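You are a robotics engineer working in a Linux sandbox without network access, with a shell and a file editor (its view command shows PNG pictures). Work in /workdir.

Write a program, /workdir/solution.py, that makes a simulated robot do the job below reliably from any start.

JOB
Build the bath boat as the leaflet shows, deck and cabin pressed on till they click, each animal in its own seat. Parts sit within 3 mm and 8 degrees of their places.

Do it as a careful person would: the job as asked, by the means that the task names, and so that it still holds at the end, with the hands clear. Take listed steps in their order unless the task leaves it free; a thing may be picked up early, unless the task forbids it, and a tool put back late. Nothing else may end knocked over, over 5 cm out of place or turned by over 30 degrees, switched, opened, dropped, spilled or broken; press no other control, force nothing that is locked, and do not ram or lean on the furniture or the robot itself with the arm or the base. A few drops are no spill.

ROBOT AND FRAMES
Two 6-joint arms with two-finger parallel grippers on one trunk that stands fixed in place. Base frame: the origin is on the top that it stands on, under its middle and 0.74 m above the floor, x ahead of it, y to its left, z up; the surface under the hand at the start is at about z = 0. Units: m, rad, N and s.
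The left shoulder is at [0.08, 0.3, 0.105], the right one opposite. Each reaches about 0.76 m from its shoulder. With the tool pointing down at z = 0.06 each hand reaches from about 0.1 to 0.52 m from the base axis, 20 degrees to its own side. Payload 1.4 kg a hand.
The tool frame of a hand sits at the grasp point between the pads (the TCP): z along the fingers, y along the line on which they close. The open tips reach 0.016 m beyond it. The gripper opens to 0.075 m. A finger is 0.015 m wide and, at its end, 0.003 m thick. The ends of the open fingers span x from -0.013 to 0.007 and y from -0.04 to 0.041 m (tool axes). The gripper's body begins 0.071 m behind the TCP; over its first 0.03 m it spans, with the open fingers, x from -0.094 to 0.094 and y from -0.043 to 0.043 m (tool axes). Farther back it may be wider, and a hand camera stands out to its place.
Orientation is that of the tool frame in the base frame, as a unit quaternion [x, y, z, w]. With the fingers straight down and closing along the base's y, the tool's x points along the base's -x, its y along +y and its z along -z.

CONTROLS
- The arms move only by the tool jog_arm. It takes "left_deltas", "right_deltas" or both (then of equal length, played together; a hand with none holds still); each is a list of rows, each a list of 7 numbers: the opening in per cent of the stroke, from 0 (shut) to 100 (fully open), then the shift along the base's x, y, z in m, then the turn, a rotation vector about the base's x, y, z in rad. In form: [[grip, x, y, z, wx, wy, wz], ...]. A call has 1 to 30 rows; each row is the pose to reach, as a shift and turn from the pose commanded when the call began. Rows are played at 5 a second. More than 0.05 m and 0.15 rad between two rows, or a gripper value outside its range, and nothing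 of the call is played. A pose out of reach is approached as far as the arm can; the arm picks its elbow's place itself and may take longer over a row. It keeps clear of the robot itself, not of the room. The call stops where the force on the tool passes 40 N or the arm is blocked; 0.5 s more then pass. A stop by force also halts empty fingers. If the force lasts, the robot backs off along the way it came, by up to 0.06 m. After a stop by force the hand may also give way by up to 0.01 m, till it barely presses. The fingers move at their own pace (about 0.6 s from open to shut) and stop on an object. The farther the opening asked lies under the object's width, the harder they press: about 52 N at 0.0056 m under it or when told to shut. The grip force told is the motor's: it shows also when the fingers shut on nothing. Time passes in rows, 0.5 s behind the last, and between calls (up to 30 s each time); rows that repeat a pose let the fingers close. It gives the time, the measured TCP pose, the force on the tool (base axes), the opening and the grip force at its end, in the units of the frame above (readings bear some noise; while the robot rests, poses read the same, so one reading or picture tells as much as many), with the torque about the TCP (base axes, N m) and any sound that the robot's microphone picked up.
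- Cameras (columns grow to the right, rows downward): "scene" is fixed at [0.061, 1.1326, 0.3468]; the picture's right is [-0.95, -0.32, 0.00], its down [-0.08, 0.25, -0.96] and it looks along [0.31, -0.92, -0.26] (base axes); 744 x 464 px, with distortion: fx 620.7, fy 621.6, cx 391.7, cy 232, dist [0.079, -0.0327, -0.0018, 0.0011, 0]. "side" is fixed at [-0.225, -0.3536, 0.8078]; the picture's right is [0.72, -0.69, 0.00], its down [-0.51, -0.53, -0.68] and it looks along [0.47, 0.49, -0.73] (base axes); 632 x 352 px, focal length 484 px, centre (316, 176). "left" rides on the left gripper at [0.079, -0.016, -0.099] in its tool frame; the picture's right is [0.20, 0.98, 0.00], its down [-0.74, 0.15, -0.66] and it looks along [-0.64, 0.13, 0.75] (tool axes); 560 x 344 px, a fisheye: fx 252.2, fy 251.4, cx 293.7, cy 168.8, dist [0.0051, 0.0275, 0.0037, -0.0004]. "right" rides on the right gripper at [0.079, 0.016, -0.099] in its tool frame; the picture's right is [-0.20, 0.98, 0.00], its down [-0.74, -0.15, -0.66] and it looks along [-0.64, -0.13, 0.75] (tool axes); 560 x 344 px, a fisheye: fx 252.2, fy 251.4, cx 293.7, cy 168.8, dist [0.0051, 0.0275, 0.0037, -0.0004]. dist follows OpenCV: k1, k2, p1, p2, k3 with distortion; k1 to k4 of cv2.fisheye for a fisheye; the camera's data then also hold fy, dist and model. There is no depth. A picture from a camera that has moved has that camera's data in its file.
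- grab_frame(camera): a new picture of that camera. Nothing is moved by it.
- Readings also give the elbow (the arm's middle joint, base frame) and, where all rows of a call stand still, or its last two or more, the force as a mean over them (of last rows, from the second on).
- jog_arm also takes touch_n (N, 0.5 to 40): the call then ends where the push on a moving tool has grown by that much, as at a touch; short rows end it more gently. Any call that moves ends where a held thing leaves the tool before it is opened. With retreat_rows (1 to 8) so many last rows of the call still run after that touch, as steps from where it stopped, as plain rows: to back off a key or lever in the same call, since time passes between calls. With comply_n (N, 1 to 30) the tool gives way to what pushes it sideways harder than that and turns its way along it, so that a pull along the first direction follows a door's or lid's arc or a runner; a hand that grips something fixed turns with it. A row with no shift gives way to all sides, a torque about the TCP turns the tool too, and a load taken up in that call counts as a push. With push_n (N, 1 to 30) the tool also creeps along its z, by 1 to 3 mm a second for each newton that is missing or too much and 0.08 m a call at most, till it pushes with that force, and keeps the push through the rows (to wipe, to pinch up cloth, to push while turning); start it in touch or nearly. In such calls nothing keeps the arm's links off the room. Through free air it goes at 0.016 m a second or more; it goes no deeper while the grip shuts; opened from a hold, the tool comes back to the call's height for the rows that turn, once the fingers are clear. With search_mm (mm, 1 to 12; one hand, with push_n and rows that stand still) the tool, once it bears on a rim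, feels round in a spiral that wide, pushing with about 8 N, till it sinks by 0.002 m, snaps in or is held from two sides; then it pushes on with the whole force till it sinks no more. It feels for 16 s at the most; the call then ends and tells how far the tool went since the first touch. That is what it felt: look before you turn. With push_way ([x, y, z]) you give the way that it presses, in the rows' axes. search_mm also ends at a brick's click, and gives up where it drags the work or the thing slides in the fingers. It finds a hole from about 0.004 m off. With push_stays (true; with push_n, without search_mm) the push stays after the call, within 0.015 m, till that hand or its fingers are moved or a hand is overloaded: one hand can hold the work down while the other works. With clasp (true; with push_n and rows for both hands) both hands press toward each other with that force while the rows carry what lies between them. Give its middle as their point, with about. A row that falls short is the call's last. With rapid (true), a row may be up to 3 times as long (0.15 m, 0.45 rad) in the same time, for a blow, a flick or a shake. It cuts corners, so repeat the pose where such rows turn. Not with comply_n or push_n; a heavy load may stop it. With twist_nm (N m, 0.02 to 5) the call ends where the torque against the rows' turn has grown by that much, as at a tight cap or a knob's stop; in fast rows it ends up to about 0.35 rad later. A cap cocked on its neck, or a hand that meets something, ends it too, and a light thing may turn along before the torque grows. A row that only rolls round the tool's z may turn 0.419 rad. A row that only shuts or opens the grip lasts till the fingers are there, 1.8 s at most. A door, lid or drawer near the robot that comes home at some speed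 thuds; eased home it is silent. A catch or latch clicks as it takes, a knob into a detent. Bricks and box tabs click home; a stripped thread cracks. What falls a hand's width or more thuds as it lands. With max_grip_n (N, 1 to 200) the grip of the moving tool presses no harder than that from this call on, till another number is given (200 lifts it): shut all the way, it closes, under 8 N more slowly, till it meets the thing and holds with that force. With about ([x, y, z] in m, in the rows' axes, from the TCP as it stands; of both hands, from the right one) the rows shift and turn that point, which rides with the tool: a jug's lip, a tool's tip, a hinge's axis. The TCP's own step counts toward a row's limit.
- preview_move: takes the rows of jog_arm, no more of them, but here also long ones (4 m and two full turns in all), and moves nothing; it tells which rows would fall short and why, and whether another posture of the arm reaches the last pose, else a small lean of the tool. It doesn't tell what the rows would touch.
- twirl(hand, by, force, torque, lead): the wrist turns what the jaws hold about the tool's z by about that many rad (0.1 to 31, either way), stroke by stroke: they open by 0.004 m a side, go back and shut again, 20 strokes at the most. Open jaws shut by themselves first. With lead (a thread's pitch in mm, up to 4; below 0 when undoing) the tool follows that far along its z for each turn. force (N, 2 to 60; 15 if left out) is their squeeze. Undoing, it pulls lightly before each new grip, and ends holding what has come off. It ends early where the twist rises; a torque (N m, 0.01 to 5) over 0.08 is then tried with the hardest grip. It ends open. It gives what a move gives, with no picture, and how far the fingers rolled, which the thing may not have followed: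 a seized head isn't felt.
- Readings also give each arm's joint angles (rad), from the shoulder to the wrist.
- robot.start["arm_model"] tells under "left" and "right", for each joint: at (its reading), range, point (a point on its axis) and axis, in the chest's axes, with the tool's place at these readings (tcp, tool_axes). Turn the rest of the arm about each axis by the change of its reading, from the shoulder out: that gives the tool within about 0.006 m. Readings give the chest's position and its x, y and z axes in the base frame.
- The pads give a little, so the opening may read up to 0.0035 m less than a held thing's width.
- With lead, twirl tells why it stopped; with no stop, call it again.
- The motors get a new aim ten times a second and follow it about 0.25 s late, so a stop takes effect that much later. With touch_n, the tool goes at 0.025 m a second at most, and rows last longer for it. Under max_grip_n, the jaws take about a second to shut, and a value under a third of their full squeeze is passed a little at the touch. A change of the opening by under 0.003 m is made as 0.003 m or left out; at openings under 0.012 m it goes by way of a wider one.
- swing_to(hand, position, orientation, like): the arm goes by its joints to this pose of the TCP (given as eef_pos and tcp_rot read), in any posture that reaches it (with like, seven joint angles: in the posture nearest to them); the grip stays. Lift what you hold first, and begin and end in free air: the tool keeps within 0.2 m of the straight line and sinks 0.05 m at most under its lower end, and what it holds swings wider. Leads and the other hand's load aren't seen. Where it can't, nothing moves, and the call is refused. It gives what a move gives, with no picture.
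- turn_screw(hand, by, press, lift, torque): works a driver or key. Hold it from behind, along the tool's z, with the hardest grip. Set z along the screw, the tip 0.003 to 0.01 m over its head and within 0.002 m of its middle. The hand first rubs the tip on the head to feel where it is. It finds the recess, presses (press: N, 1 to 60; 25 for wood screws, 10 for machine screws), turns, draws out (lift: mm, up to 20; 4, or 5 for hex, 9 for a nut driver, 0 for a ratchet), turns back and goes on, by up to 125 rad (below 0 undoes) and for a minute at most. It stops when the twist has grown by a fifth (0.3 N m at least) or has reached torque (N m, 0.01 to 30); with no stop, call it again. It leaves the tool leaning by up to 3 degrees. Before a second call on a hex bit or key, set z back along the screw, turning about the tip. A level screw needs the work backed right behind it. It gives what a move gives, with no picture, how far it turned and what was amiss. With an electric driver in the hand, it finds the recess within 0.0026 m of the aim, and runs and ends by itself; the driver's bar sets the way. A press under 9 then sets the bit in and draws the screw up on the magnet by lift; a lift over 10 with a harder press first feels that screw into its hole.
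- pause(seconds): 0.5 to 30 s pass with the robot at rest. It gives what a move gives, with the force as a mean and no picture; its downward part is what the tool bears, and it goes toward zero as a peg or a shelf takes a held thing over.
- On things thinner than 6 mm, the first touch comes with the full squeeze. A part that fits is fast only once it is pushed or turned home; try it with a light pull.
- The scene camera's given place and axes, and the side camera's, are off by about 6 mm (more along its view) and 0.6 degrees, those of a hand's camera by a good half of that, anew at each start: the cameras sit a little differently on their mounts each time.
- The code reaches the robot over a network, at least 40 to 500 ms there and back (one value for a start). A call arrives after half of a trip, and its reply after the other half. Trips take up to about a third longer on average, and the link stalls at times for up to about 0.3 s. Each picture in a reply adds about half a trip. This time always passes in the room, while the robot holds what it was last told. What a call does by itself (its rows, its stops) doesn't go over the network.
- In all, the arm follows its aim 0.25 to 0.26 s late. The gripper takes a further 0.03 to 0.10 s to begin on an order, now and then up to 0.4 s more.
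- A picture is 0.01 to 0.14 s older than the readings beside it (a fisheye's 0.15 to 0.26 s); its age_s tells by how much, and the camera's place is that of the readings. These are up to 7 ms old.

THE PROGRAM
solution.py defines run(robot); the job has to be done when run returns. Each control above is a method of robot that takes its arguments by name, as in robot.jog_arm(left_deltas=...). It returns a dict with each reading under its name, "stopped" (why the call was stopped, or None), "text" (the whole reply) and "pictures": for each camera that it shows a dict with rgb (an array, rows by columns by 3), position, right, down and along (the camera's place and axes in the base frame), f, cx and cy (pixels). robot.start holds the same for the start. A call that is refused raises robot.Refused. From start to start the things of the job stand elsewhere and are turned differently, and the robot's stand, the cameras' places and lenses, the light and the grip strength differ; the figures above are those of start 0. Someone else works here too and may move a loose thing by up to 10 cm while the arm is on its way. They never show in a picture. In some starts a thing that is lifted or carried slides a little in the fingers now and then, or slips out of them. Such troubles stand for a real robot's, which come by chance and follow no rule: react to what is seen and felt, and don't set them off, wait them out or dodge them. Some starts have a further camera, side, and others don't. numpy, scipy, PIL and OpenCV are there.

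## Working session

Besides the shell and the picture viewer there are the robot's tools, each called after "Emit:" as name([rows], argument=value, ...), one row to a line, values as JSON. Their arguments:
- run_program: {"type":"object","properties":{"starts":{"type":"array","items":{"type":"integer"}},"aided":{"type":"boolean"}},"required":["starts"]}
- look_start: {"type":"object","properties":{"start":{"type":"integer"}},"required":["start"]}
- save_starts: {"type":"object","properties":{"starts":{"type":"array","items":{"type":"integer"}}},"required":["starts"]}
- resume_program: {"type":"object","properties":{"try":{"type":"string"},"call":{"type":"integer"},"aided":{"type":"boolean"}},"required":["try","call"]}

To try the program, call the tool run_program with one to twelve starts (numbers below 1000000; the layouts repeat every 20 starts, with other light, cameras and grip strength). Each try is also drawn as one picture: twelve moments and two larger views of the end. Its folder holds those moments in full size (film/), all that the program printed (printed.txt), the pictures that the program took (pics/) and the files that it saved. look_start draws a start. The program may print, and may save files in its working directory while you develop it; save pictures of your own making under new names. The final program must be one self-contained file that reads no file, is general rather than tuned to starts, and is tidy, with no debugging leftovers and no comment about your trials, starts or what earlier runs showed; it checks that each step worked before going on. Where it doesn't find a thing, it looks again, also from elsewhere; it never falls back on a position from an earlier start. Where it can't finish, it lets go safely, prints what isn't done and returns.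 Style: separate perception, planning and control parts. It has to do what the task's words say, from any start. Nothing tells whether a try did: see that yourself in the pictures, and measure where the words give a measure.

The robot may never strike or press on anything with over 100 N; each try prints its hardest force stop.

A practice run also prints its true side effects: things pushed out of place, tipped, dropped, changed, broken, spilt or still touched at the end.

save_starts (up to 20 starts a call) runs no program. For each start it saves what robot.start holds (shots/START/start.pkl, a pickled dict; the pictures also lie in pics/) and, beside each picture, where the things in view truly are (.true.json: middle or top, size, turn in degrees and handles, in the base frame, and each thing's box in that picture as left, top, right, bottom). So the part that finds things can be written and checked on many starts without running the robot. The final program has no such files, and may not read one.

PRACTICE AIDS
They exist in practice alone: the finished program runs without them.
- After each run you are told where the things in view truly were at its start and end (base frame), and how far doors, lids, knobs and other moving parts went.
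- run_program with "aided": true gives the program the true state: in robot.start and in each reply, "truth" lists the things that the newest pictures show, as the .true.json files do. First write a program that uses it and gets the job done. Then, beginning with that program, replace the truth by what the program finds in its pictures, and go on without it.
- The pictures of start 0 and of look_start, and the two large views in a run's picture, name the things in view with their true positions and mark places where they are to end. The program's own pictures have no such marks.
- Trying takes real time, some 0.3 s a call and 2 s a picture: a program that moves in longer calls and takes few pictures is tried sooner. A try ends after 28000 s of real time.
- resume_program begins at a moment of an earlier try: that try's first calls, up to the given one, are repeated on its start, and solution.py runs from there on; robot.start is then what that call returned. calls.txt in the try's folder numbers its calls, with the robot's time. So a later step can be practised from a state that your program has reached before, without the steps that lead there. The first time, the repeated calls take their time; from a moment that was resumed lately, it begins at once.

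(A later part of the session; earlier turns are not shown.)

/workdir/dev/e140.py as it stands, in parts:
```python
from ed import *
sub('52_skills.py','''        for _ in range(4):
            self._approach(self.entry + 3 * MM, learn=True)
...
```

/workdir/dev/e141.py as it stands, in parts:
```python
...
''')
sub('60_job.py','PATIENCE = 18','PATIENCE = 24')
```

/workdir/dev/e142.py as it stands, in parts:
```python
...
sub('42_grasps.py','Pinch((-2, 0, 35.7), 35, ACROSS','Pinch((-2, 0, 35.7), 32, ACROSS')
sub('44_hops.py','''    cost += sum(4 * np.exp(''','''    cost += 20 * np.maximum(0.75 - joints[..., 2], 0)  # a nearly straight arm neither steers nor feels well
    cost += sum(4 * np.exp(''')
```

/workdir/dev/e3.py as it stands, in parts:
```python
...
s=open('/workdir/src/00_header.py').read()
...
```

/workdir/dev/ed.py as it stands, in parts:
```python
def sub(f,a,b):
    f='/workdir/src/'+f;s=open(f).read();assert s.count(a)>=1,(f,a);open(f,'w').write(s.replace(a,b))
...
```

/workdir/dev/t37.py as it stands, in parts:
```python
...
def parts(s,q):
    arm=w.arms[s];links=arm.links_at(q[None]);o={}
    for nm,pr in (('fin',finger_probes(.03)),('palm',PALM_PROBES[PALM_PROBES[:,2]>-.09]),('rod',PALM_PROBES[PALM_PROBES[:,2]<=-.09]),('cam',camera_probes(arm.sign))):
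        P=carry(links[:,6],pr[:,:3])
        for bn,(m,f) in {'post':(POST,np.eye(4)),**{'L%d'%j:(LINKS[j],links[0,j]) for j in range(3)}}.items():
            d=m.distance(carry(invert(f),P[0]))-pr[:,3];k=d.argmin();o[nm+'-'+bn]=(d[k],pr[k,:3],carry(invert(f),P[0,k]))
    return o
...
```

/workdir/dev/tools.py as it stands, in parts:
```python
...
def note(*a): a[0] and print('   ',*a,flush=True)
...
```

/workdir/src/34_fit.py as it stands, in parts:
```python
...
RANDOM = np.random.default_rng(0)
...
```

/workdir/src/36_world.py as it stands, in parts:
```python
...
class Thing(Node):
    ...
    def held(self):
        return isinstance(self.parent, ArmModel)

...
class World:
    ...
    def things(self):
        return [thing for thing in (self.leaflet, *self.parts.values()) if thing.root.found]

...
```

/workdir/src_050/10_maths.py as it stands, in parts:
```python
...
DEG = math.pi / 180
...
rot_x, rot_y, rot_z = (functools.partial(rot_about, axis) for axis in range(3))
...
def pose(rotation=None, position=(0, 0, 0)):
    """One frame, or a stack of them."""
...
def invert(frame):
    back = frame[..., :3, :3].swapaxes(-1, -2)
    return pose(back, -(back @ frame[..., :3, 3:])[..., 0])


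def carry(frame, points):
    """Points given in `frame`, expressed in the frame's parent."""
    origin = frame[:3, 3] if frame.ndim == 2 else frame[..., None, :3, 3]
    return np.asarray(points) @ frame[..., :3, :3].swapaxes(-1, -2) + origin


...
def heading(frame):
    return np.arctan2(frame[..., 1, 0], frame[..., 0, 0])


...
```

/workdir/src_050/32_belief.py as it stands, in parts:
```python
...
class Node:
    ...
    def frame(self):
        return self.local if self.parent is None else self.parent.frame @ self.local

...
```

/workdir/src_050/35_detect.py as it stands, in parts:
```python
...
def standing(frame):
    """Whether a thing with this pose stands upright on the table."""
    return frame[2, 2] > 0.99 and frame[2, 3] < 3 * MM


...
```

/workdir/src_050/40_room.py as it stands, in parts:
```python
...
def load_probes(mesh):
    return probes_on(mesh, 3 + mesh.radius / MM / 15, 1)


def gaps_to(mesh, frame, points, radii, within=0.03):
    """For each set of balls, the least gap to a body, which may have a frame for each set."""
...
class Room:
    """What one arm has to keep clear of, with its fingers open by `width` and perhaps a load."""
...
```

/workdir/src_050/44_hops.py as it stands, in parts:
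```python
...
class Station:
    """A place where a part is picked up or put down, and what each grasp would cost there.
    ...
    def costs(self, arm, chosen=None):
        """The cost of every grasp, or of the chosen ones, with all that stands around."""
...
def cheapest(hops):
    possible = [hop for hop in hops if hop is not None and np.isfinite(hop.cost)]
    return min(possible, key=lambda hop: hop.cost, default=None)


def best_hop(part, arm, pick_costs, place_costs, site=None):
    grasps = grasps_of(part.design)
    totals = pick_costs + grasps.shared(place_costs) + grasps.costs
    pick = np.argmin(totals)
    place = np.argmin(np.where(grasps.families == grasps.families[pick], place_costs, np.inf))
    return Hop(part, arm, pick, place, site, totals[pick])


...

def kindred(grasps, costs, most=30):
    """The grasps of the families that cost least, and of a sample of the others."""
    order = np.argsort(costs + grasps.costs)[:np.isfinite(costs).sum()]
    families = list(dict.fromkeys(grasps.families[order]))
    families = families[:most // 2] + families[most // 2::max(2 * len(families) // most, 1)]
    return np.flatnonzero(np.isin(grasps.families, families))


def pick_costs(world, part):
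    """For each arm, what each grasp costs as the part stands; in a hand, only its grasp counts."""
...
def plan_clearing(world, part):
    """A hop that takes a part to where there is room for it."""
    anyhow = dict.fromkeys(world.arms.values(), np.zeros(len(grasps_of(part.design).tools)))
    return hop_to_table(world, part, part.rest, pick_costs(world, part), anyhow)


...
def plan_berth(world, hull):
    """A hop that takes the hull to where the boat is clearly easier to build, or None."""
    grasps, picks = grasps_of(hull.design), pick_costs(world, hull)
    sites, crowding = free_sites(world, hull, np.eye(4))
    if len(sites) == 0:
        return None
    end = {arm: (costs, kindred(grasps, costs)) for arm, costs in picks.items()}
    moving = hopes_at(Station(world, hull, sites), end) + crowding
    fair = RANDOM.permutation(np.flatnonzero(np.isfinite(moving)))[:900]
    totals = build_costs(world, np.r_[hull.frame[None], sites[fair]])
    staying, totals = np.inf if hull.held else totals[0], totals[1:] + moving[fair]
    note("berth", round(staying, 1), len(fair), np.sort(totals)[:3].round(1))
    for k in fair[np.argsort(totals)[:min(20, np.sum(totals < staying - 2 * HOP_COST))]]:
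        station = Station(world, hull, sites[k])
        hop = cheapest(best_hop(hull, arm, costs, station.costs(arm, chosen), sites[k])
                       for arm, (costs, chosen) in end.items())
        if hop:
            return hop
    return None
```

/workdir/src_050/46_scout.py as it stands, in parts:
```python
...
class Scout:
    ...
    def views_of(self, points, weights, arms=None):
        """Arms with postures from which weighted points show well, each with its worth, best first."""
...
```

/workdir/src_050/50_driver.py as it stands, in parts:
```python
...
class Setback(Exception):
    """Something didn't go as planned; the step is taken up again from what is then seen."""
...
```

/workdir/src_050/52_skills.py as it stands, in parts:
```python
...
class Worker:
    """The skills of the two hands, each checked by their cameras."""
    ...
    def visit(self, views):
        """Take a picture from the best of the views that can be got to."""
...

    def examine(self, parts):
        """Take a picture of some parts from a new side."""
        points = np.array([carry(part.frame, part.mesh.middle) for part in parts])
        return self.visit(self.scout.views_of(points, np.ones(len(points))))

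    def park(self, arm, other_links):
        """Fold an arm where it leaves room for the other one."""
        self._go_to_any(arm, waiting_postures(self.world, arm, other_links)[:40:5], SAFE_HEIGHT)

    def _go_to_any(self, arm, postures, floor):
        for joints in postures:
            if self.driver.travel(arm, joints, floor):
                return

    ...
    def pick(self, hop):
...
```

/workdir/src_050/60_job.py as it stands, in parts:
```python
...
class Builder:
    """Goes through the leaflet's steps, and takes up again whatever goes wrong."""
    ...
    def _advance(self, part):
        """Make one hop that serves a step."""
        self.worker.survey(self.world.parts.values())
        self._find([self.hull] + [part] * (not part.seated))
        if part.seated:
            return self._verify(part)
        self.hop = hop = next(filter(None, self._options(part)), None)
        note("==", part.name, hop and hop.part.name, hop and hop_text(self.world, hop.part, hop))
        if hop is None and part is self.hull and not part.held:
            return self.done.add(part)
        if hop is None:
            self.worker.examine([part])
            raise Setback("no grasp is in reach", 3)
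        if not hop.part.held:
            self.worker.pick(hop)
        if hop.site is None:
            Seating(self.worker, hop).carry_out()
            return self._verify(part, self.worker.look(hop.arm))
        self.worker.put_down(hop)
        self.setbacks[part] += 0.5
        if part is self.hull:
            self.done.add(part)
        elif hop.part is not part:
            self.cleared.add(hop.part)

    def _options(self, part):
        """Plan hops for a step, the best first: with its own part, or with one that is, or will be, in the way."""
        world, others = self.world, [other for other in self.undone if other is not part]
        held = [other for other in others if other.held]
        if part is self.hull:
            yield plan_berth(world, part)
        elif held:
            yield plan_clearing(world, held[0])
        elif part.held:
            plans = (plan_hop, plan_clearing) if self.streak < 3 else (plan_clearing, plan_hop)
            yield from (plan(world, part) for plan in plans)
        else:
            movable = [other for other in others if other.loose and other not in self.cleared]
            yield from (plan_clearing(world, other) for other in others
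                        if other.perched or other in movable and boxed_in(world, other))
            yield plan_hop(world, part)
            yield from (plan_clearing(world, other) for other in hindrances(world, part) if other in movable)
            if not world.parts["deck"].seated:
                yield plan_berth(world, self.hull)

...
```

```bash
cd /workdir && cat src/26_job.py src/42_grasps.py; grep -n "hull" src/22_shapes.py | head -20
```

```text
# ======================================================================================
# Models: the job
# ======================================================================================

ROUND = 0


@dataclasses.dataclass(eq=False)
class Design:
    """A part as the leaflet shows it. Lengths are in mm."""

    name: str
    mesh: Mesh
    base: str = None  # the part that takes it
    seat: tuple = (0, 0, 0)  # where it sits on that part
    entry: float = 0  # how far over its seat it meets that part, if it is out of line
    turns: int = 1  # in how many ways it can be turned in its seat
    clicks: bool = False
    rolls: bool = False  # whether it is a wheel on an axle along its y

    @property
    def figure(self):
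        """Whether it has to face one way in a round seat that doesn't guide it."""
        return self.turns == 1 and self.base is not None and not self.clicks


FUNNEL = funnel_mesh()
STEPS = [
    Design("hull", hull_mesh()),
    Design("ballast", ballast_mesh(), "hull", (9.1, 0, 4.1), 6, 2),
    Design("wheel", wheel_mesh(), "hull", (-107.6, 0, 7.1), 13, 2, rolls=True),
    Design("deck", deck_mesh(), "hull", (0, 0, 35), 5, clicks=True),
    Design("hood", hood_mesh(), "deck", (-107.1, 0, 9.3), 14, 2),
    Design("cabin", cabin_mesh(), "deck", (-38.2, 0, 9.3), 10, 2, clicks=True),
    Design("roof", roof_mesh(), "cabin", (0, 0, 26.8), 6.6, 2),
    Design("aft funnel", FUNNEL, "roof", (-22.1, 0, 10.8), 12.4, ROUND),
    Design("fore funnel", FUNNEL, "roof", (22.1, 0, 10.8), 12.4, ROUND),
    Design("mast", mast_mesh(), "roof", (0, 0, 10.8), 12.4),
    Design("lifebuoy", lifebuoy_mesh(), "deck", (107, 0, 9.3), 16, ROUND),
    Design("lion", lion_mesh(), "deck", (*SEATS["lion"], 9.3), 6.7),
    Design("giraffe", giraffe_mesh(), "deck", (*SEATS["giraffe"], 9.3), 6.7),
    Design("fox", fox_mesh(), "deck", (*SEATS["fox"], 9.3), 6.7),
]
LEAFLET = Design("leaflet", leaflet_mesh())

# ======================================================================================
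# Planning: grasps
# ======================================================================================


@dataclasses.dataclass
class Pinch:
    """Two opposite faces of a part that the pads can hold. Lengths are in mm."""

    at: tuple  # the point between the pads
    width: float
    ways: tuple  # the headings (degrees) of the line along which the fingers may close
    depths: tuple  # how far the fingertips may go past that point, the best first
    cost: float = 0.0
    seats: bool = True  # whether it is fit to put the part into its seat


ACROSS, ALONG, ANY_WAY = (90, 270), (0, 180), tuple(range(0, 360, 15))
ANIMAL_PINCHES = [Pinch((0, 0, 15), 23.6, ANY_WAY, (5, 2)), Pinch((0, 0, 35.7), 24.1, ANY_WAY, (7, 3), 1.5)]
FUNNEL_PINCHES = [Pinch((0, 0, 29), 18.5, ANY_WAY, (10, 5, 2)), Pinch((0, 0, 16), 17.5, ANY_WAY, (5,), 0.3)]
PINCHES = {
    "hull": [Pinch((9.1, 0, 8), 24.5, ACROSS, (2.5,)), Pinch((9.1, 0, 8), 50, ALONG, (2.5,), 0.3)],
    "ballast": [Pinch((0, 0, 11), 17, ACROSS, (3, 1), 0.1), Pinch((0, 0, 11), 43.2, ALONG, (3, 1), 0.4)]
    + [Pinch((s * 16, 0, 11), 17, ACROSS, (3, 1), 1.5, False) for s in BOTH],
    "wheel": [Pinch((0, 0, 38.5), 42, ACROSS, (5, 3))]
    + [Pinch((0, s * 31, 22.5), 11.8, ALONG, (6,), 1.0) for s in BOTH],
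    "deck": [Pinch((-22, 0, 15), 39.4, (90,), (4, 3)), Pinch((-22, 0, 15), 39.4, (270,), (4, 3), 1.5),
             Pinch((-38.2, 0, 15), 51.6, ALONG, (4, 3), 0.4)]
    + [Pinch((x, y, 13), 30.6, ANY_WAY, (2.5,), 1.2 + x / 50, False) for x, y in SEATS.values()],
    "hood": [Pinch((0, y, 9), 51.8, ALONG, (6, 3), abs(y) / 30) for y in (0, -20, 20, -35, 35)],
    "cabin": [Pinch((0, 0, 24), 47.8, ACROSS, (8, 3)), Pinch((0, 0, 24), 59.8, ALONG, (8, 3), 0.2)],
    "roof": [Pinch((x, 0, 8.7), 53.6, ACROSS, (5,), abs(x) / 20) for x in (0, -20, 20)]
    + [Pinch((0, y, 8.7), 67.8, ALONG, (5,), 0.6 + abs(y) / 20) for y in (0, -15, 15)]
    + [Pinch((s * 22.1, 0, 18), 9.6, ANY_WAY, (5, 2), 1.5) for s in BOTH],
    "aft funnel": FUNNEL_PINCHES,
    "fore funnel": FUNNEL_PINCHES,
    "mast": [Pinch((0, 0, 8), 17.6, ANY_WAY, (4,)), Pinch((0, 0, 43), 6.8, ANY_WAY, (6,), 0.2),
             Pinch((0, 0, 32), 6.8, ANY_WAY, (6, 0), 0.2)],
    "lifebuoy": [Pinch((0, 0, 5), 31.6, ANY_WAY, (3, 1.5, 0))],
    "lion": ANIMAL_PINCHES + [Pinch((-2, 0, 35.7), 32, ACROSS, (6, 3), 2.0, False)],
    "giraffe": ANIMAL_PINCHES[:1] + [Pinch((0, 0, 57.6), 24.1, ANY_WAY, (7, 3), 1.5),
                                     Pinch((0, 0, 38), 13, ANY_WAY, (5,), 2.0, False)],
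    "fox": ANIMAL_PINCHES,
}
SLEWS = {"mast": (-14, 0, 14)}  # a flag needs room on both sides: a touch would turn its mast
LEANS = [*range(-180, 180, 10), -65, -55, -45, 45, 55]  # degrees about the line of closing
PICK_SLACK, RELEASE_SLACK = 0.011, 0.005  # how much wider than a part the fingers open


def in_fingers_way(points, width):
    """Which points, in the tool's frame, the fingers would sweep over as they close to `width`."""
    x, y, z = np.moveaxis(points / MM, -1, 0)
    levels, *columns = np.transpose(FINGER_SECTIONS)
    front, back, inner, outer, _ = (np.interp(z, levels, column) for column in columns)
    aside, margin = np.abs(y) - width / MM / 2, np.clip(0.2 * (levels[-1] - z) - 1, 0, 4)
    return ((z < levels[-1]) & (x > back - margin) & (x < front + margin)
            & (aside > inner + 2) & (aside < outer + PICK_SLACK / MM / 2 + margin))


class Grasps:
    """All the ways to hold a part: tool poses in its frame, with their widths and costs.

    Grasps that the part's symmetry makes alike share a family. A grasp's depth is how far the
    fingers reach past the part's near end.
    """

    def __init__(self, design):
        self.pinches = PINCHES[design.name]
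        tools, widths, costs, kinds = [], [], [], []
        for number, pinch in enumerate(self.pinches):
            period = 360 if any(pinch.at[:2]) else 360 // (design.turns or 360)
            for way, lean, depth in itertools.product(pinch.ways, LEANS, pinch.depths):
                turn = rot_z((way - 90) * DEG) @ rot_y(lean * DEG) @ DOWN
                lowest = min(turn[2, 2] * depth - 6 * abs(turn[2, 0]), -depth)
                at = (pinch.at - UP * (lowest + depth)) * MM
                tools.append(pose(turn, at) @ shift(z=depth * MM - FINGER_TIP))
                widths.append(pinch.width * MM)
                costs.append(pinch.cost + 0.06 * (pinch.depths[0] - depth))
                kinds.append((number, lean, depth, way % period))
        tools, widths = np.array(tools), np.array(widths)
        slews = np.array(SLEWS.get(design.name, [0])) * DEG
        skin = carry(pose(rot_z(slews)), probes_on(design.mesh, 2.5, 0)[:, :3]).reshape(-1, 3)
        fitting = design.mesh.distance(carry(tools, PALM_PROBES[:, :3])).min(1) > 0
        for k in np.flatnonzero(fitting):
            fitting[k] = not in_fingers_way(carry(invert(tools[k]), skin), widths[k]).any()
        self.tools, self.widths, self.costs = tools[fitting], widths[fitting], np.array(costs)[fitting]
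        self.kinds = np.array(kinds)[fitting]
        self.families = np.unique(self.kinds, axis=0, return_inverse=True)[1].ravel()
        points = carry(invert(self.tools), load_probes(design.mesh)[:, :3])
        ahead = (np.abs(points[..., 0] + 0.005) < 0.03) & (np.abs(points[..., 1]) < self.widths[:, None] / 2 + 0.02)
        self.depths = FINGER_TIP - np.where(ahead, points[..., 2], 0.01).min(1)

    def clear_table(self, frame):
        """Which grasps keep the hand above the table while the part has this pose."""
        tools, probes = frame @ self.tools, np.r_[finger_probes(self.widths.min()), PALM_PROBES, camera_probes(0)]
        return np.min(tools[:, 2, :3] @ probes[:, :3].T - probes[:, 3], 1) + tools[:, 2, 3] > TIGHT

    def shared(self, costs):
        """For each grasp, the least cost in its family."""
        least = np.full(self.families.max() + 1, np.inf)
        np.minimum.at(least, self.families, costs)
        return least[self.families]

    def pinch_of(self, index):
        return self.pinches[int(self.kinds[index, 0])]

    def gaps_from(self, tool):
        """How unlike a tool pose each grasp is; a centimetre counts as much as 0.2 rad."""
        return norm(difference(self.tools, tool) * [20, 20, 20, 1, 1, 1])


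grasps_of = functools.cache(Grasps)
9:def hull_mesh():
```

```bash
cd /workdir/dev && cat > t112.py <<'EOF'
from ed import sub
sub('44_hops.py','''def kindred(grasps, costs, most=30):''','''def room_at(world, part, site):
    """The least gap that a part at a site would leave to the other things."""
    probes = load_probes(part.mesh)
    return min(gaps_to(thing.mesh, thing.frame, carry(site, probes[:, :3]), probes[:, 3])
               for thing in world.things if thing.root is not part)


def kindred(grasps, costs, most=30):''')
sub('44_hops.py',"staying, totals = np.inf if hull.held else totals[0], totals[1:] + moving[fair]",
 "staying, totals = totals[0] if hull.loose and standing(hull.frame) else np.inf, totals[1:] + moving[fair]")
sub('52_skills.py','''    def examine(self, parts):
        """Take a picture of some parts from a new side."""
        points = np.array([carry(part.frame, part.mesh.middle) for part in parts])
        return self.visit(self.scout.views_of(points, np.ones(len(points))))
''','''    def examine(self, parts):
        """Take a picture of some parts from a new side."""
        points = np.array([carry(part.frame, part.mesh.middle) for part in parts])
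        return self.visit(self.scout.views_of(points, np.ones(len(points))))

    def check_site(self, hop):
        """See with the hand that is to put a part on the table that there is room for it."""
        points = carry(hop.site, RANDOM.choice(load_probes(hop.part.mesh)[:, :3], 30))
        self.visit(self.scout.views_of(points, np.ones(len(points)), [hop.arm]))
        note("site", room_at(self.world, hop.part, hop.site))
        if not hop.part.found or room_at(self.world, hop.part, hop.site) < 0.01:
            raise Setback("things stand otherwise than planned for", 0.5)
''')
sub('60_job.py','''        if not hop.part.held:
            self.worker.pick(hop)
''','''        if not hop.part.held:
            if hop.site is not None:
                self.worker.check_site(hop)
            self.worker.pick(hop)
''')
sub('60_job.py','''        if part is self.hull:
            yield plan_berth(world, part)
        elif held:
            yield plan_clearing(world, held[0])
        elif part.held:
            plans = (plan_hop, plan_clearing) if self.streak < 3 else (plan_clearing, plan_hop)
            yield from (plan(world, part) for plan in plans)
        else:
''','''        open_hull = not world.parts["deck"].seated
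        listing = open_hull and not standing(self.hull.frame)
        if part is self.hull or self.hull.held:
            yield plan_berth(world, self.hull)
        elif held:
            yield plan_clearing(world, held[0])
        elif part.held:
            plans = (plan_clearing, plan_hop) if listing or self.streak >= 3 else (plan_hop, plan_clearing)
            yield from (plan(world, part) for plan in plans)
        else:
            if listing:
                yield plan_berth(world, self.hull)
''')
sub('60_job.py','''            if not world.parts["deck"].seated:
                yield plan_berth''','''            if open_hull:
                yield plan_berth''')
EOF
PYTHONPATH=. python3 t112.py && cat > ilean.py <<'EOF'
# fault: the first berth is on the deck's prong (layout 10)
_berth0=plan_berth;LEAN=dict(state=0)
def plan_berth(world,hull):
    if LEAN['state']==2: return _berth0(world,hull)
    LEAN['state']=1;deck=world.parts['deck'];rng=np.random.default_rng(int(time.time()))
    rel=invert(pose(rot_z(-9*DEG),np.array([0.369,0.042,0])))@pose(rot_z(-77*DEG),np.array([0.213+rng.uniform(-0.002,0.008),-0.054,0]))
    site=deck.frame@rel;site=pose(rot_z(heading(site)),site[:3,3]*[1,1,0])
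    picks=pick_costs(world,hull);st=Station(world,hull,site);st.gone+=[deck]
    note('INJECT lean',site[:2,3])
    return cheapest(best_hop(hull,arm,c,st.costs(arm),site) for arm,c in picks.items())
_room0=Room.__init__
def _room1(s,world,arm,width,load=None,without=()):
    _room0(s,world,arm,width,load,without)
    if LEAN['state']==1 and load is not None and arm.links[6,1,3]>-1:
        d=world.parts['deck'];s.bodies=[b for b in s.bodies if b[0] is not d.mesh]
Room.__init__=_room1
_site0=Worker.check_site
Worker.check_site=lambda s,hop: None if LEAN['state']==1 else _site0(s,hop)
_let0=Worker.let_go
def _let1(s,arm,parent):
    LEAN['state']=2;_let0(s,arm,parent)
Worker.let_go=_let1
_adv0=Builder._advance
def _adv1(s,part):
    if part.name=='hood': s.setbacks[part]=99;return
    _adv0(s,part)
Builder._advance=_adv1
EOF
python3 build.py ilean.py; cat chk.py
```

```text
3595 lines
# chk.py BATCH : true final errors of each part against the hull, from the aided log, and the setbacks
from load import *
import collections,re
for d in sorted(glob.glob('/workdir/runs/%s*'%sys.argv[1])):
    if not os.path.exists(d+'/notes.txt'): continue
    lines=[l.strip() for l in open(d+'/notes.txt') if l.startswith(('At the','The ','Not done','cpu'))]
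    print(os.path.basename(d),'|',' '.join('%s%s'%(l,'x%d'%c if c>1 else '') for l,c in collections.Counter(lines).items()))
```

Emit:
run_program(starts=[330,10,30], aided=true)

```text
start 330: the program ran to its end; ended at 564 s after 224 calls; force stops 0; side effects: none; picture: runs/066_start330/film.png
truly, at the start (base frame, m): boat hull middle [0.293, -0.279, 0.02], turned -3.0 degrees; ballast weight middle [0.31, -0.722, 0.008], turned -179.0 degrees; paddle wheel middle [0.359, -0.16, 0.022], turned 138.0 degrees; wheel hood middle [0.499, -0.576, 0.008], turned 101.0 degrees; cabin roof middle [0.245, 0.178, 0.012], turned -173.0 degrees; boat funnel middle [0.224, -0.509, 0.017], turned 41.0 degrees; boat funnel middle [0.352, -0.578, 0.017], turned -11.0 degrees; flag mast middle [0.474, -0.646, 0.034], turned -174.0 degrees; toy lifebuoy middle [0.389, -0.375, 0.005], turned 121.0 degrees; toy lion middle [0.239, -0.64, 0.026], turned -33.0 degrees; toy giraffe middle [0.375, -0.688, 0.035], turned 125.0 degrees; toy fox middle [0.234, -0.461, 0.027], turned -38.0 degrees; boat deck middle [0.369, 0.042, 0.013], turned -9.0 degrees; boat cabin middle [0.395, -0.515, 0.017], turned -100.0 degrees
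truly, at the end (base frame, m): boat hull middle [0.191, -0.05, 0.02], turned -60.0 degrees; ballast weight middle [0.197, -0.059, 0.012], turned -60.0 degrees; paddle wheel middle [0.137, 0.043, 0.03], turned -60.0 degrees; wheel hood middle [0.499, -0.576, 0.008], turned 101.0 degrees; cabin roof middle [0.245, 0.178, 0.012], turned -173.0 degrees; boat funnel middle [0.224, -0.509, 0.017], turned 41.0 degrees; boat funnel middle [0.352, -0.578, 0.017], turned -11.0 degrees; flag mast middle [0.474, -0.646, 0.034], turned -174.0 degrees; toy lifebuoy middle [0.389, -0.375, 0.005], turned 121.0 degrees; toy lion middle [0.239, -0.64, 0.026], turned -33.0 degrees; toy giraffe middle [0.375, -0.688, 0.035], turned 125.0 degrees; toy fox middle [0.234, -0.461, 0.027], turned -38.0 degrees; boat deck middle [0.191, -0.05, 0.048], turned -60.0 degrees; boat cabin middle [0.395, -0.515, 0.017], turned -100.0 degrees
Not done: hood, cabin, roof, aft funnel, fore funnel, mast, lifebuoy, lion, giraffe, fox
cpu 98 calls 224 rss 455

start 10: the program ran to its end; ended at 497 s after 189 calls; force stops 0; side effects: none; picture: runs/066_start10/film.png
truly, at the start (base frame, m): boat hull middle [0.293, -0.279, 0.02], turned -3.0 degrees; ballast weight middle [0.31, -0.722, 0.008], turned -179.0 degrees; paddle wheel middle [0.359, -0.16, 0.022], turned 138.0 degrees; wheel hood middle [0.499, -0.576, 0.008], turned 101.0 degrees; cabin roof middle [0.245, 0.178, 0.012], turned -173.0 degrees; boat funnel middle [0.224, -0.509, 0.017], turned 41.0 degrees; boat funnel middle [0.352, -0.578, 0.017], turned -11.0 degrees; flag mast middle [0.474, -0.646, 0.034], turned -174.0 degrees; toy lifebuoy middle [0.389, -0.375, 0.005], turned 121.0 degrees;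 toy lion middle [0.239, -0.64, 0.026], turned -33.0 degrees; toy giraffe middle [0.375, -0.688, 0.035], turned 125.0 degrees; toy fox middle [0.234, -0.461, 0.027], turned -38.0 degrees; boat deck middle [0.369, 0.042, 0.013], turned -9.0 degrees; boat cabin middle [0.395, -0.515, 0.017], turned -100.0 degrees
truly, at the end (base frame, m): boat hull middle [0.204, -0.049, 0.02], turned -63.0 degrees; ballast weight middle [0.208, -0.058, 0.012], turned -63.0 degrees; paddle wheel middle [0.156, 0.047, 0.03], turned -63.0 degrees; wheel hood middle [0.499, -0.576, 0.008], turned 101.0 degrees; cabin roof middle [0.245, 0.178, 0.012], turned -173.0 degrees; boat funnel middle [0.224, -0.509, 0.017], turned 41.0 degrees; boat funnel middle [0.352, -0.578, 0.017], turned -11.0 degrees; flag mast middle [0.474, -0.646, 0.034], turned -174.0 degrees; toy lifebuoy middle [0.389, -0.375, 0.005], turned 121.0 degrees; toy lion middle [0.239, -0.64, 0.026], turned -33.0 degrees; toy giraffe middle [0.375, -0.688, 0.035], turned 125.0 degrees; toy fox middle [0.234, -0.461, 0.027], turned -38.0 degrees; boat deck middle [0.203, -0.049, 0.048], turned -63.0 degrees; boat cabin middle [0.395, -0.515, 0.017], turned -100.0 degrees
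Not done: hood, cabin, roof, aft funnel, fore funnel, mast, lifebuoy, lion, giraffe, fox
cpu 87 calls 189 rss 486

start 30: the program ran to its end; ended at 930 s after 308 calls; force stops 0; side effects: none; picture: runs/066_start30/film.png
truly, at the start (base frame, m): boat hull middle [0.293, -0.279, 0.02], turned -3.0 degrees; ballast weight middle [0.31, -0.722, 0.008], turned -179.0 degrees; paddle wheel middle [0.359, -0.16, 0.022], turned 138.0 degrees; wheel hood middle [0.499, -0.576, 0.008], turned 101.0 degrees; cabin roof middle [0.245, 0.178, 0.012], turned -173.0 degrees; boat funnel middle [0.224, -0.509, 0.017], turned 41.0 degrees; boat funnel middle [0.352, -0.578, 0.017], turned -11.0 degrees; flag mast middle [0.474, -0.646, 0.034], turned -174.0 degrees; toy lifebuoy middle [0.389, -0.375, 0.005], turned 121.0 degrees; toy lion middle [0.239, -0.64, 0.026], turned -33.0 degrees; toy giraffe middle [0.375, -0.688, 0.035], turned 125.0 degrees; toy fox middle [0.234, -0.461, 0.027], turned -38.0 degrees; boat deck middle [0.369, 0.042, 0.013], turned -9.0 degrees; boat cabin middle [0.395, -0.515, 0.017], turned -100.0 degrees
truly, at the end (base frame, m): boat hull middle [0.297, -0.326, 0.02], turned -149.0 degrees; ballast weight middle [0.288, -0.332, 0.012], turned -149.0 degrees; paddle wheel middle [0.389, -0.27, 0.03], turned -149.0 degrees; wheel hood middle [0.499, -0.576, 0.008], turned 101.0 degrees; cabin roof middle [0.245, 0.178, 0.012], turned -173.0 degrees; boat funnel middle [0.224, -0.509, 0.017], turned 41.0 degrees; boat funnel middle [0.352, -0.578, 0.017], turned -11.0 degrees; flag mast middle [0.474, -0.646, 0.034], turned -174.0 degrees; toy lifebuoy middle [0.389, -0.375, 0.005], turned 121.0 degrees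; toy lion middle [0.239, -0.64, 0.026], turned -33.0 degrees; toy giraffe middle [0.375, -0.688, 0.035], turned 125.0 degrees; toy fox middle [0.234, -0.461, 0.027], turned -38.0 degrees; boat deck middle [0.297, -0.325, 0.048], turned -149.0 degrees; boat cabin middle [0.395, -0.515, 0.017], turned -100.0 degrees
Not done: hood, cabin, roof, aft funnel, fore funnel, mast, lifebuoy, lion, giraffe, fox
cpu 345 calls 308 rss 535
```

```bash
cd /workdir && for s in 330 10 30; do echo "=== $s"; grep -nE "INJECT|== |At the|LOST|NEW hull|recovered|site |berth|DENIED .*hull|doesn|left its" runs/066_start$s/notes.txt | cut -c1-170 | head -70; done
```

```text
=== 330
7:    #7 l t36 2.6s fits:dec6,roo7,whe4,cab5,hoo6,gir4,lio6,mas3,fun6,hul5 NEW hull
17:    INJECT lean [ 0.2263 -0.0504]
18:    == hull hull r w50 tilt0 r0.24 c0.4 via(0.23,-0.05)
33:    #47 r t145 0.5s fits:roo4,cab6,hoo5,lif3 DENIED hull
34:    == ballast ballast r w17 tilt20 r0.48 c0.8
47:    #63 r t187 4.9s fits:dec4,bal4,roo4 DENIED hull LOST hull
48:At the ballast: the hull isn't seen where it was.
57:    #76 l t234 3.5s fits:dec4,roo6,bal4,cab5,whe4,fox5,gir3,fun5,lea4,hul4 NEW hull
58:    == ballast ballast r w17 tilt19 r0.32 c2.5 via(0.32,-0.30)
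64:    berth inf 305 [12.7 13.3 14.1]
65:    == ballast hull l w24 tilt7 r0.40 c0.0 via(0.20,-0.05)
67:    site 0.026721912797942116
83:    == ballast ballast r w17 tilt10 r0.25 c0.8
105:    == wheel wheel r w42 tilt0 r0.33 c0.1
127:    == deck deck l w39 tilt0 r0.39 c0.0
138:At the deck: the deck has slipped out.
144:    == deck deck r w52 tilt10 r0.44 c0.7
=== 10
12:    INJECT lean [ 0.2223 -0.0526]
13:    == hull hull r w50 tilt0 r0.24 c0.4 via(0.22,-0.05)
27:    #35 r t108 0.6s fits:roo4,cab7,hoo6,lif4,lea6 DENIED hull
28:    == ballast ballast r w17 tilt20 r0.48 c0.8
44:    #52 r t158 6.6s fits:dec4,bal4,roo4 DENIED hull LOST hull
45:At the ballast: the hull isn't seen where it was.
50:    #59 l t183 2.7s fits:dec4,roo6,bal4,lea4,hul4 NEW hull
51:    == ballast ballast r w17 tilt19 r0.32 c2.5 via(0.37,-0.27)
56:    berth inf 369 [13.  13.5 14.2]
57:    == ballast hull l w24 tilt5 r0.40 c0.0 via(0.20,-0.05)
59:    site 0.0251309351303757
70:At the ballast: the hull has slipped out.
77:    #97 r t286 2.1s fits:whe5,bal6,lif4,lea7,hul3 NEW hull
78:    == ballast ballast r w17 tilt0 r0.31 c0.8
100:    == wheel wheel r w42 tilt0 r0.33 c0.1
122:    == deck deck l w39 tilt0 r0.39 c0.0
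=== 30
13:    INJECT lean [ 0.2318 -0.0585]
14:    == hull hull r w50 tilt0 r0.24 c0.4 via(0.23,-0.06)
28:    #39 r t120 0.6s fits:roo4,cab6,hoo6,lif4,lea3 DENIED hull
29:    == ballast ballast r w17 tilt20 r0.48 c0.8
41:    recovered deck [2.1 -0.2 1.4 | 0.0 -0.5 1.5]
46:    recovered hull [3.9 -8.6 -1.7 | 0.5 -0.4 0.2]
54:    #65 r t182 3.6s fits:bal4,whe4,roo5 DENIED deck LOST deck
98:    #86 l t268 2.4s fits:bal4,hoo6 DENIED hull
165:    #118 r t408 8.0s fits:roo4 DENIED hull
169:    #121 r t422 4.0s fits:whe4,roo4,lif5 DENIED hull LOST hull
186:At the ballast: the ballast doesn't sit right.
209:    #134 r t491 4.9s fits:dec3,roo5,whe5,cab7,lif5,hoo6,hul4 NEW hull
235:    berth inf 261 [21.3 22.1 22.6]
236:    == ballast hull r w24 tilt4 r0.30 c2.0 via(0.30,-0.32)
238:    site 0.03
247:    recovered deck [1.6 -3.1 -3.1 | 0.3 2.9 -1.2]
254:    == ballast ballast r w43 tilt0 r0.30 c0.8
255:    #183 r t630 0.6s fits:hul5,dec5,roo5,whe5,cab6,hoo6,lea4 DENIED ballast LOST ballast
256:At the ballast: the ballast isn't seen where it was.
298:    == ballast ballast r w17 tilt12 r0.23 c1.8
307:    recovered hull [2.2 -1.6 0.1 | -0.0 -0.2 0.1]
322:    == wheel wheel r w42 tilt0 r0.33 c0.1
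344:    == deck deck r w52 tilt11 r0.44 c0.7
```

```bash
cd /workdir; ls; ls src; diff -r src_050 src | head -200
```

```text
dev
final_034.py
final_050.py
pics
runs
shots
solution.py
src
src_023
src_026
src_034
src_045
src_050
start0
00_header.py
10_maths.py
20_mesh.py
22_shapes.py
24_robot.py
26_job.py
28_palette.py
30_view.py
32_belief.py
34_fit.py
35_detect.py
36_world.py
40_room.py
42_grasps.py
44_hops.py
46_scout.py
50_driver.py
52_skills.py
60_job.py
diff -r src_050/34_fit.py src/34_fit.py
120,121c120,121
<         self.scale, off = blur(view, mesh, frame, prior)
<         if guess is None and off > 3:
---
>         self.scale, self.off = blur(view, mesh, frame, prior)
>         if guess is None and self.off > 3:
123c123
<         for reach in reaches or ((5, 3, 2) if off > 1.5 else (3.5, 2)):
---
>         for reach in reaches or ((5, 3, 2) if self.off > 1.5 else (3.5, 2)):
187,188c187,191
<     def measurement(self):
<         """Information and pull, no surer than the models are exact."""
---
>     def measurement(self, wary=False):
>         """Information and pull, no surer than the models are exact.
> 
>         A far thing that was sought over a wide range may be a chance likeness: a wary measurement leaves room for that.
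>         """
193a197,198
>         if wary and self.off > 3 and self.scale * MM < 0.8:
>             floor = floor + self.prior / (4 * self.shown + 0.01)
diff -r src_050/36_world.py src/36_world.py
338,339c338,339
<     def _update(self, jacobian, fit, weight=1.0):
<         self.belief.update(jacobian, *(weight * term for term in fit.measurement()))
---
>     def _update(self, jacobian, fit, weight=1.0, wary=False):
>         self.belief.update(jacobian, *(weight * term for term in fit.measurement(wary)))
356c356
<             self._update(thing.jacobian_against(self.camera), fit, max(thing.repeats, 1) ** -2.0)
---
>             self._update(thing.jacobian_against(self.camera), fit, max(thing.repeats, 1) ** -2.0, wary=True)
diff -r src_050/44_hops.py src/44_hops.py
150a151,157
> def room_at(world, part, site):
>     """The least gap that a part at a site would leave to the other things."""
>     probes = load_probes(part.mesh)
>     return min(gaps_to(thing.mesh, thing.frame, carry(site, probes[:, :3]), probes[:, 3])
>                for thing in world.things if thing.root is not part)
> 
> 
304c311
<     staying, totals = np.inf if hull.held else totals[0], totals[1:] + moving[fair]
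---
>     staying, totals = totals[0] if hull.loose and standing(hull.frame) else np.inf, totals[1:] + moving[fair]
diff -r src_050/52_skills.py src/52_skills.py
50a51,58
>     def check_site(self, hop):
>         """See with the hand that is to put a part on the table that there is room for it."""
>         points = carry(hop.site, RANDOM.choice(load_probes(hop.part.mesh)[:, :3], 30))
>         self.visit(self.scout.views_of(points, np.ones(len(points)), [hop.arm]))
>         note("site", room_at(self.world, hop.part, hop.site))
>         if not hop.part.found or room_at(self.world, hop.part, hop.site) < 0.01:
>             raise Setback("things stand otherwise than planned for", 0.5)
> 
diff -r src_050/60_job.py src/60_job.py
71a72,73
>             if hop.site is not None:
>                 self.worker.check_site(hop)
87,88c89,92
<         if part is self.hull:
<             yield plan_berth(world, part)
---
>         open_hull = not world.parts["deck"].seated
>         listing = open_hull and not standing(self.hull.frame)
>         if part is self.hull or self.hull.held:
>             yield plan_berth(world, self.hull)
92c96
<             plans = (plan_hop, plan_clearing) if self.streak < 3 else (plan_clearing, plan_hop)
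---
>             plans = (plan_clearing, plan_hop) if listing or self.streak >= 3 else (plan_hop, plan_clearing)
94a99,100
>             if listing:
>                 yield plan_berth(world, self.hull)
100c106
<             if not world.parts["deck"].seated:
---
>             if open_hull:
```

```bash
cd /workdir/dev; cat build.py; cat lint.py; cat judge.py
```

```text
import glob,sys,re
src='\n\n'.join(open(f).read().strip('\n')+'\n' for f in sorted(glob.glob('/workdir/src/*.py')))
if 'final' in sys.argv:
    src=re.sub(r'(?m)^ +note\(.*\n','',src)
    assert not re.search(r'\b(note|show6|hop_text|open)\(',src);compile(src,'solution.py','exec')
else:
    src="import os\nos.environ.setdefault('OPENBLAS_NUM_THREADS','1')\n"+src+'\n'+''.join(open('/workdir/dev/'+f).read() for f in ['tools.py','snap.py']+[a for a in sys.argv[1:]]+['debug.py'])
open('/workdir/solution.py','w').write(src);print(len(src.splitlines()),'lines')
import ast,collections,builtins,re
src=open('/workdir/solution.py').read();tree=ast.parse(src)
uses=collections.Counter()
for n in ast.walk(tree):
    if isinstance(n,ast.Name) and isinstance(n.ctx,ast.Load): uses[n.id]+=1
    if isinstance(n,ast.Attribute) and isinstance(n.ctx,ast.Load): uses[n.attr]+=1
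defined=set(dir(builtins))
for n in ast.walk(tree):
    if isinstance(n,(ast.FunctionDef,ast.ClassDef)):
        defined.add(n.name)
        if not uses[n.name] and not n.name.startswith('__') and n.name!='run': print('unused def',n.name,n.lineno)
    if isinstance(n,(ast.Import,ast.ImportFrom)):
        for a in n.names:
            nm=(a.asname or a.name).split('.')[0];defined.add(nm)
            if not uses[nm]: print('unused import',nm)
    if isinstance(n,ast.Name) and isinstance(n.ctx,ast.Store):
        defined.add(n.id)
        if not uses[n.id] and n.id!='_': print('unused name',n.id,n.lineno)
    if isinstance(n,ast.Attribute) and isinstance(n.ctx,ast.Store) and not uses[n.attr]: print('unused attr',n.attr,n.lineno)
    if isinstance(n,ast.arg): defined.add(n.arg)
    if isinstance(n,ast.ExceptHandler) and n.name: defined.add(n.name)
    if isinstance(n,ast.FunctionDef):
        loads={m.id for m in ast.walk(n) if isinstance(m,ast.Name) and isinstance(m.ctx,ast.Load)}
        for m in ast.walk(n):
            if isinstance(m,ast.Name) and isinstance(m.ctx,ast.Store) and m.id not in loads and m.id!='_': print('unused local',m.id,m.lineno)
        for a in n.args.args:
            if a.arg not in loads and a.arg not in('self','cls'): print('unused arg',n.name,a.arg,n.lineno)
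for n in ast.walk(tree):
    if isinstance(n,ast.Name) and n.id not in defined: print('undefined',n.id,n.lineno)
print([ (i+1,l.strip()[:60]) for i,l in enumerate(src.splitlines()) if re.search(r'(?i)\b(trial|debug|start \d|earlier run|truth|aided|tuned|todo)\b',l)])
# judge.py < text : end poses against the hull; each line "START: <the 'truly, at the end' list>"
import re,sys,math
W={'ballast weight':(10,0,12,180),'paddle wheel':(-107.5,0,30,180),'wheel hood':(-107,0,53,180),'cabin roof':(-38,0,85,180),
   'flag mast':(-46.5,0,119,360),'toy lifebuoy':(106.5,0,50,0),'toy lion':(63.5,0,71,360),'toy giraffe':(24.5,21.5,80,360),
   'toy fox':(25,-21.5,72,360),'boat deck':(0,0,48,360),'boat cabin':(-38,0,62,180),'boat funnel':(-38,0,102,0)}
for line in sys.stdin:
    if ':' not in line: continue
    tag,rest=line.split(':',1)
    T=[(m[0].strip(),[1e3*float(v) for v in m[1].split(',')],float(m[2])) for m in re.findall(r'([a-z ]+) middle \[([^\]]+)\], turned (-?[\d.]+)',rest)]
    h=next(t for t in T if t[0]=='boat hull'); c,s=math.cos(math.radians(h[2])),math.sin(math.radians(h[2]))
    worst=[];seen=[]
    for n,p,a in T:
        if n not in W: continue
        dx,dy=p[0]-h[1][0],p[1]-h[1][1]; x,y=c*dx+s*dy,-s*dx+c*dy; w=W[n]
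        wx=w[0]+(math.copysign(22,x-w[0]) if n=='boat funnel' else 0)
        e=math.dist((x,y,p[2]),(wx,w[1],w[2])); t=abs((a-h[2]+w[3]/2)%w[3]-w[3]/2) if w[3] else 0
        worst.append((e,t,n));seen.append(n)
    a=max(worst);b=max(worst,key=lambda w:w[1])
    print(tag,'n=%d'%len(seen),'missing',set(W)-set(seen),'worst %.1f mm (%s), %.0f deg (%s)'%(a[0],a[2],b[1],b[2]))
```

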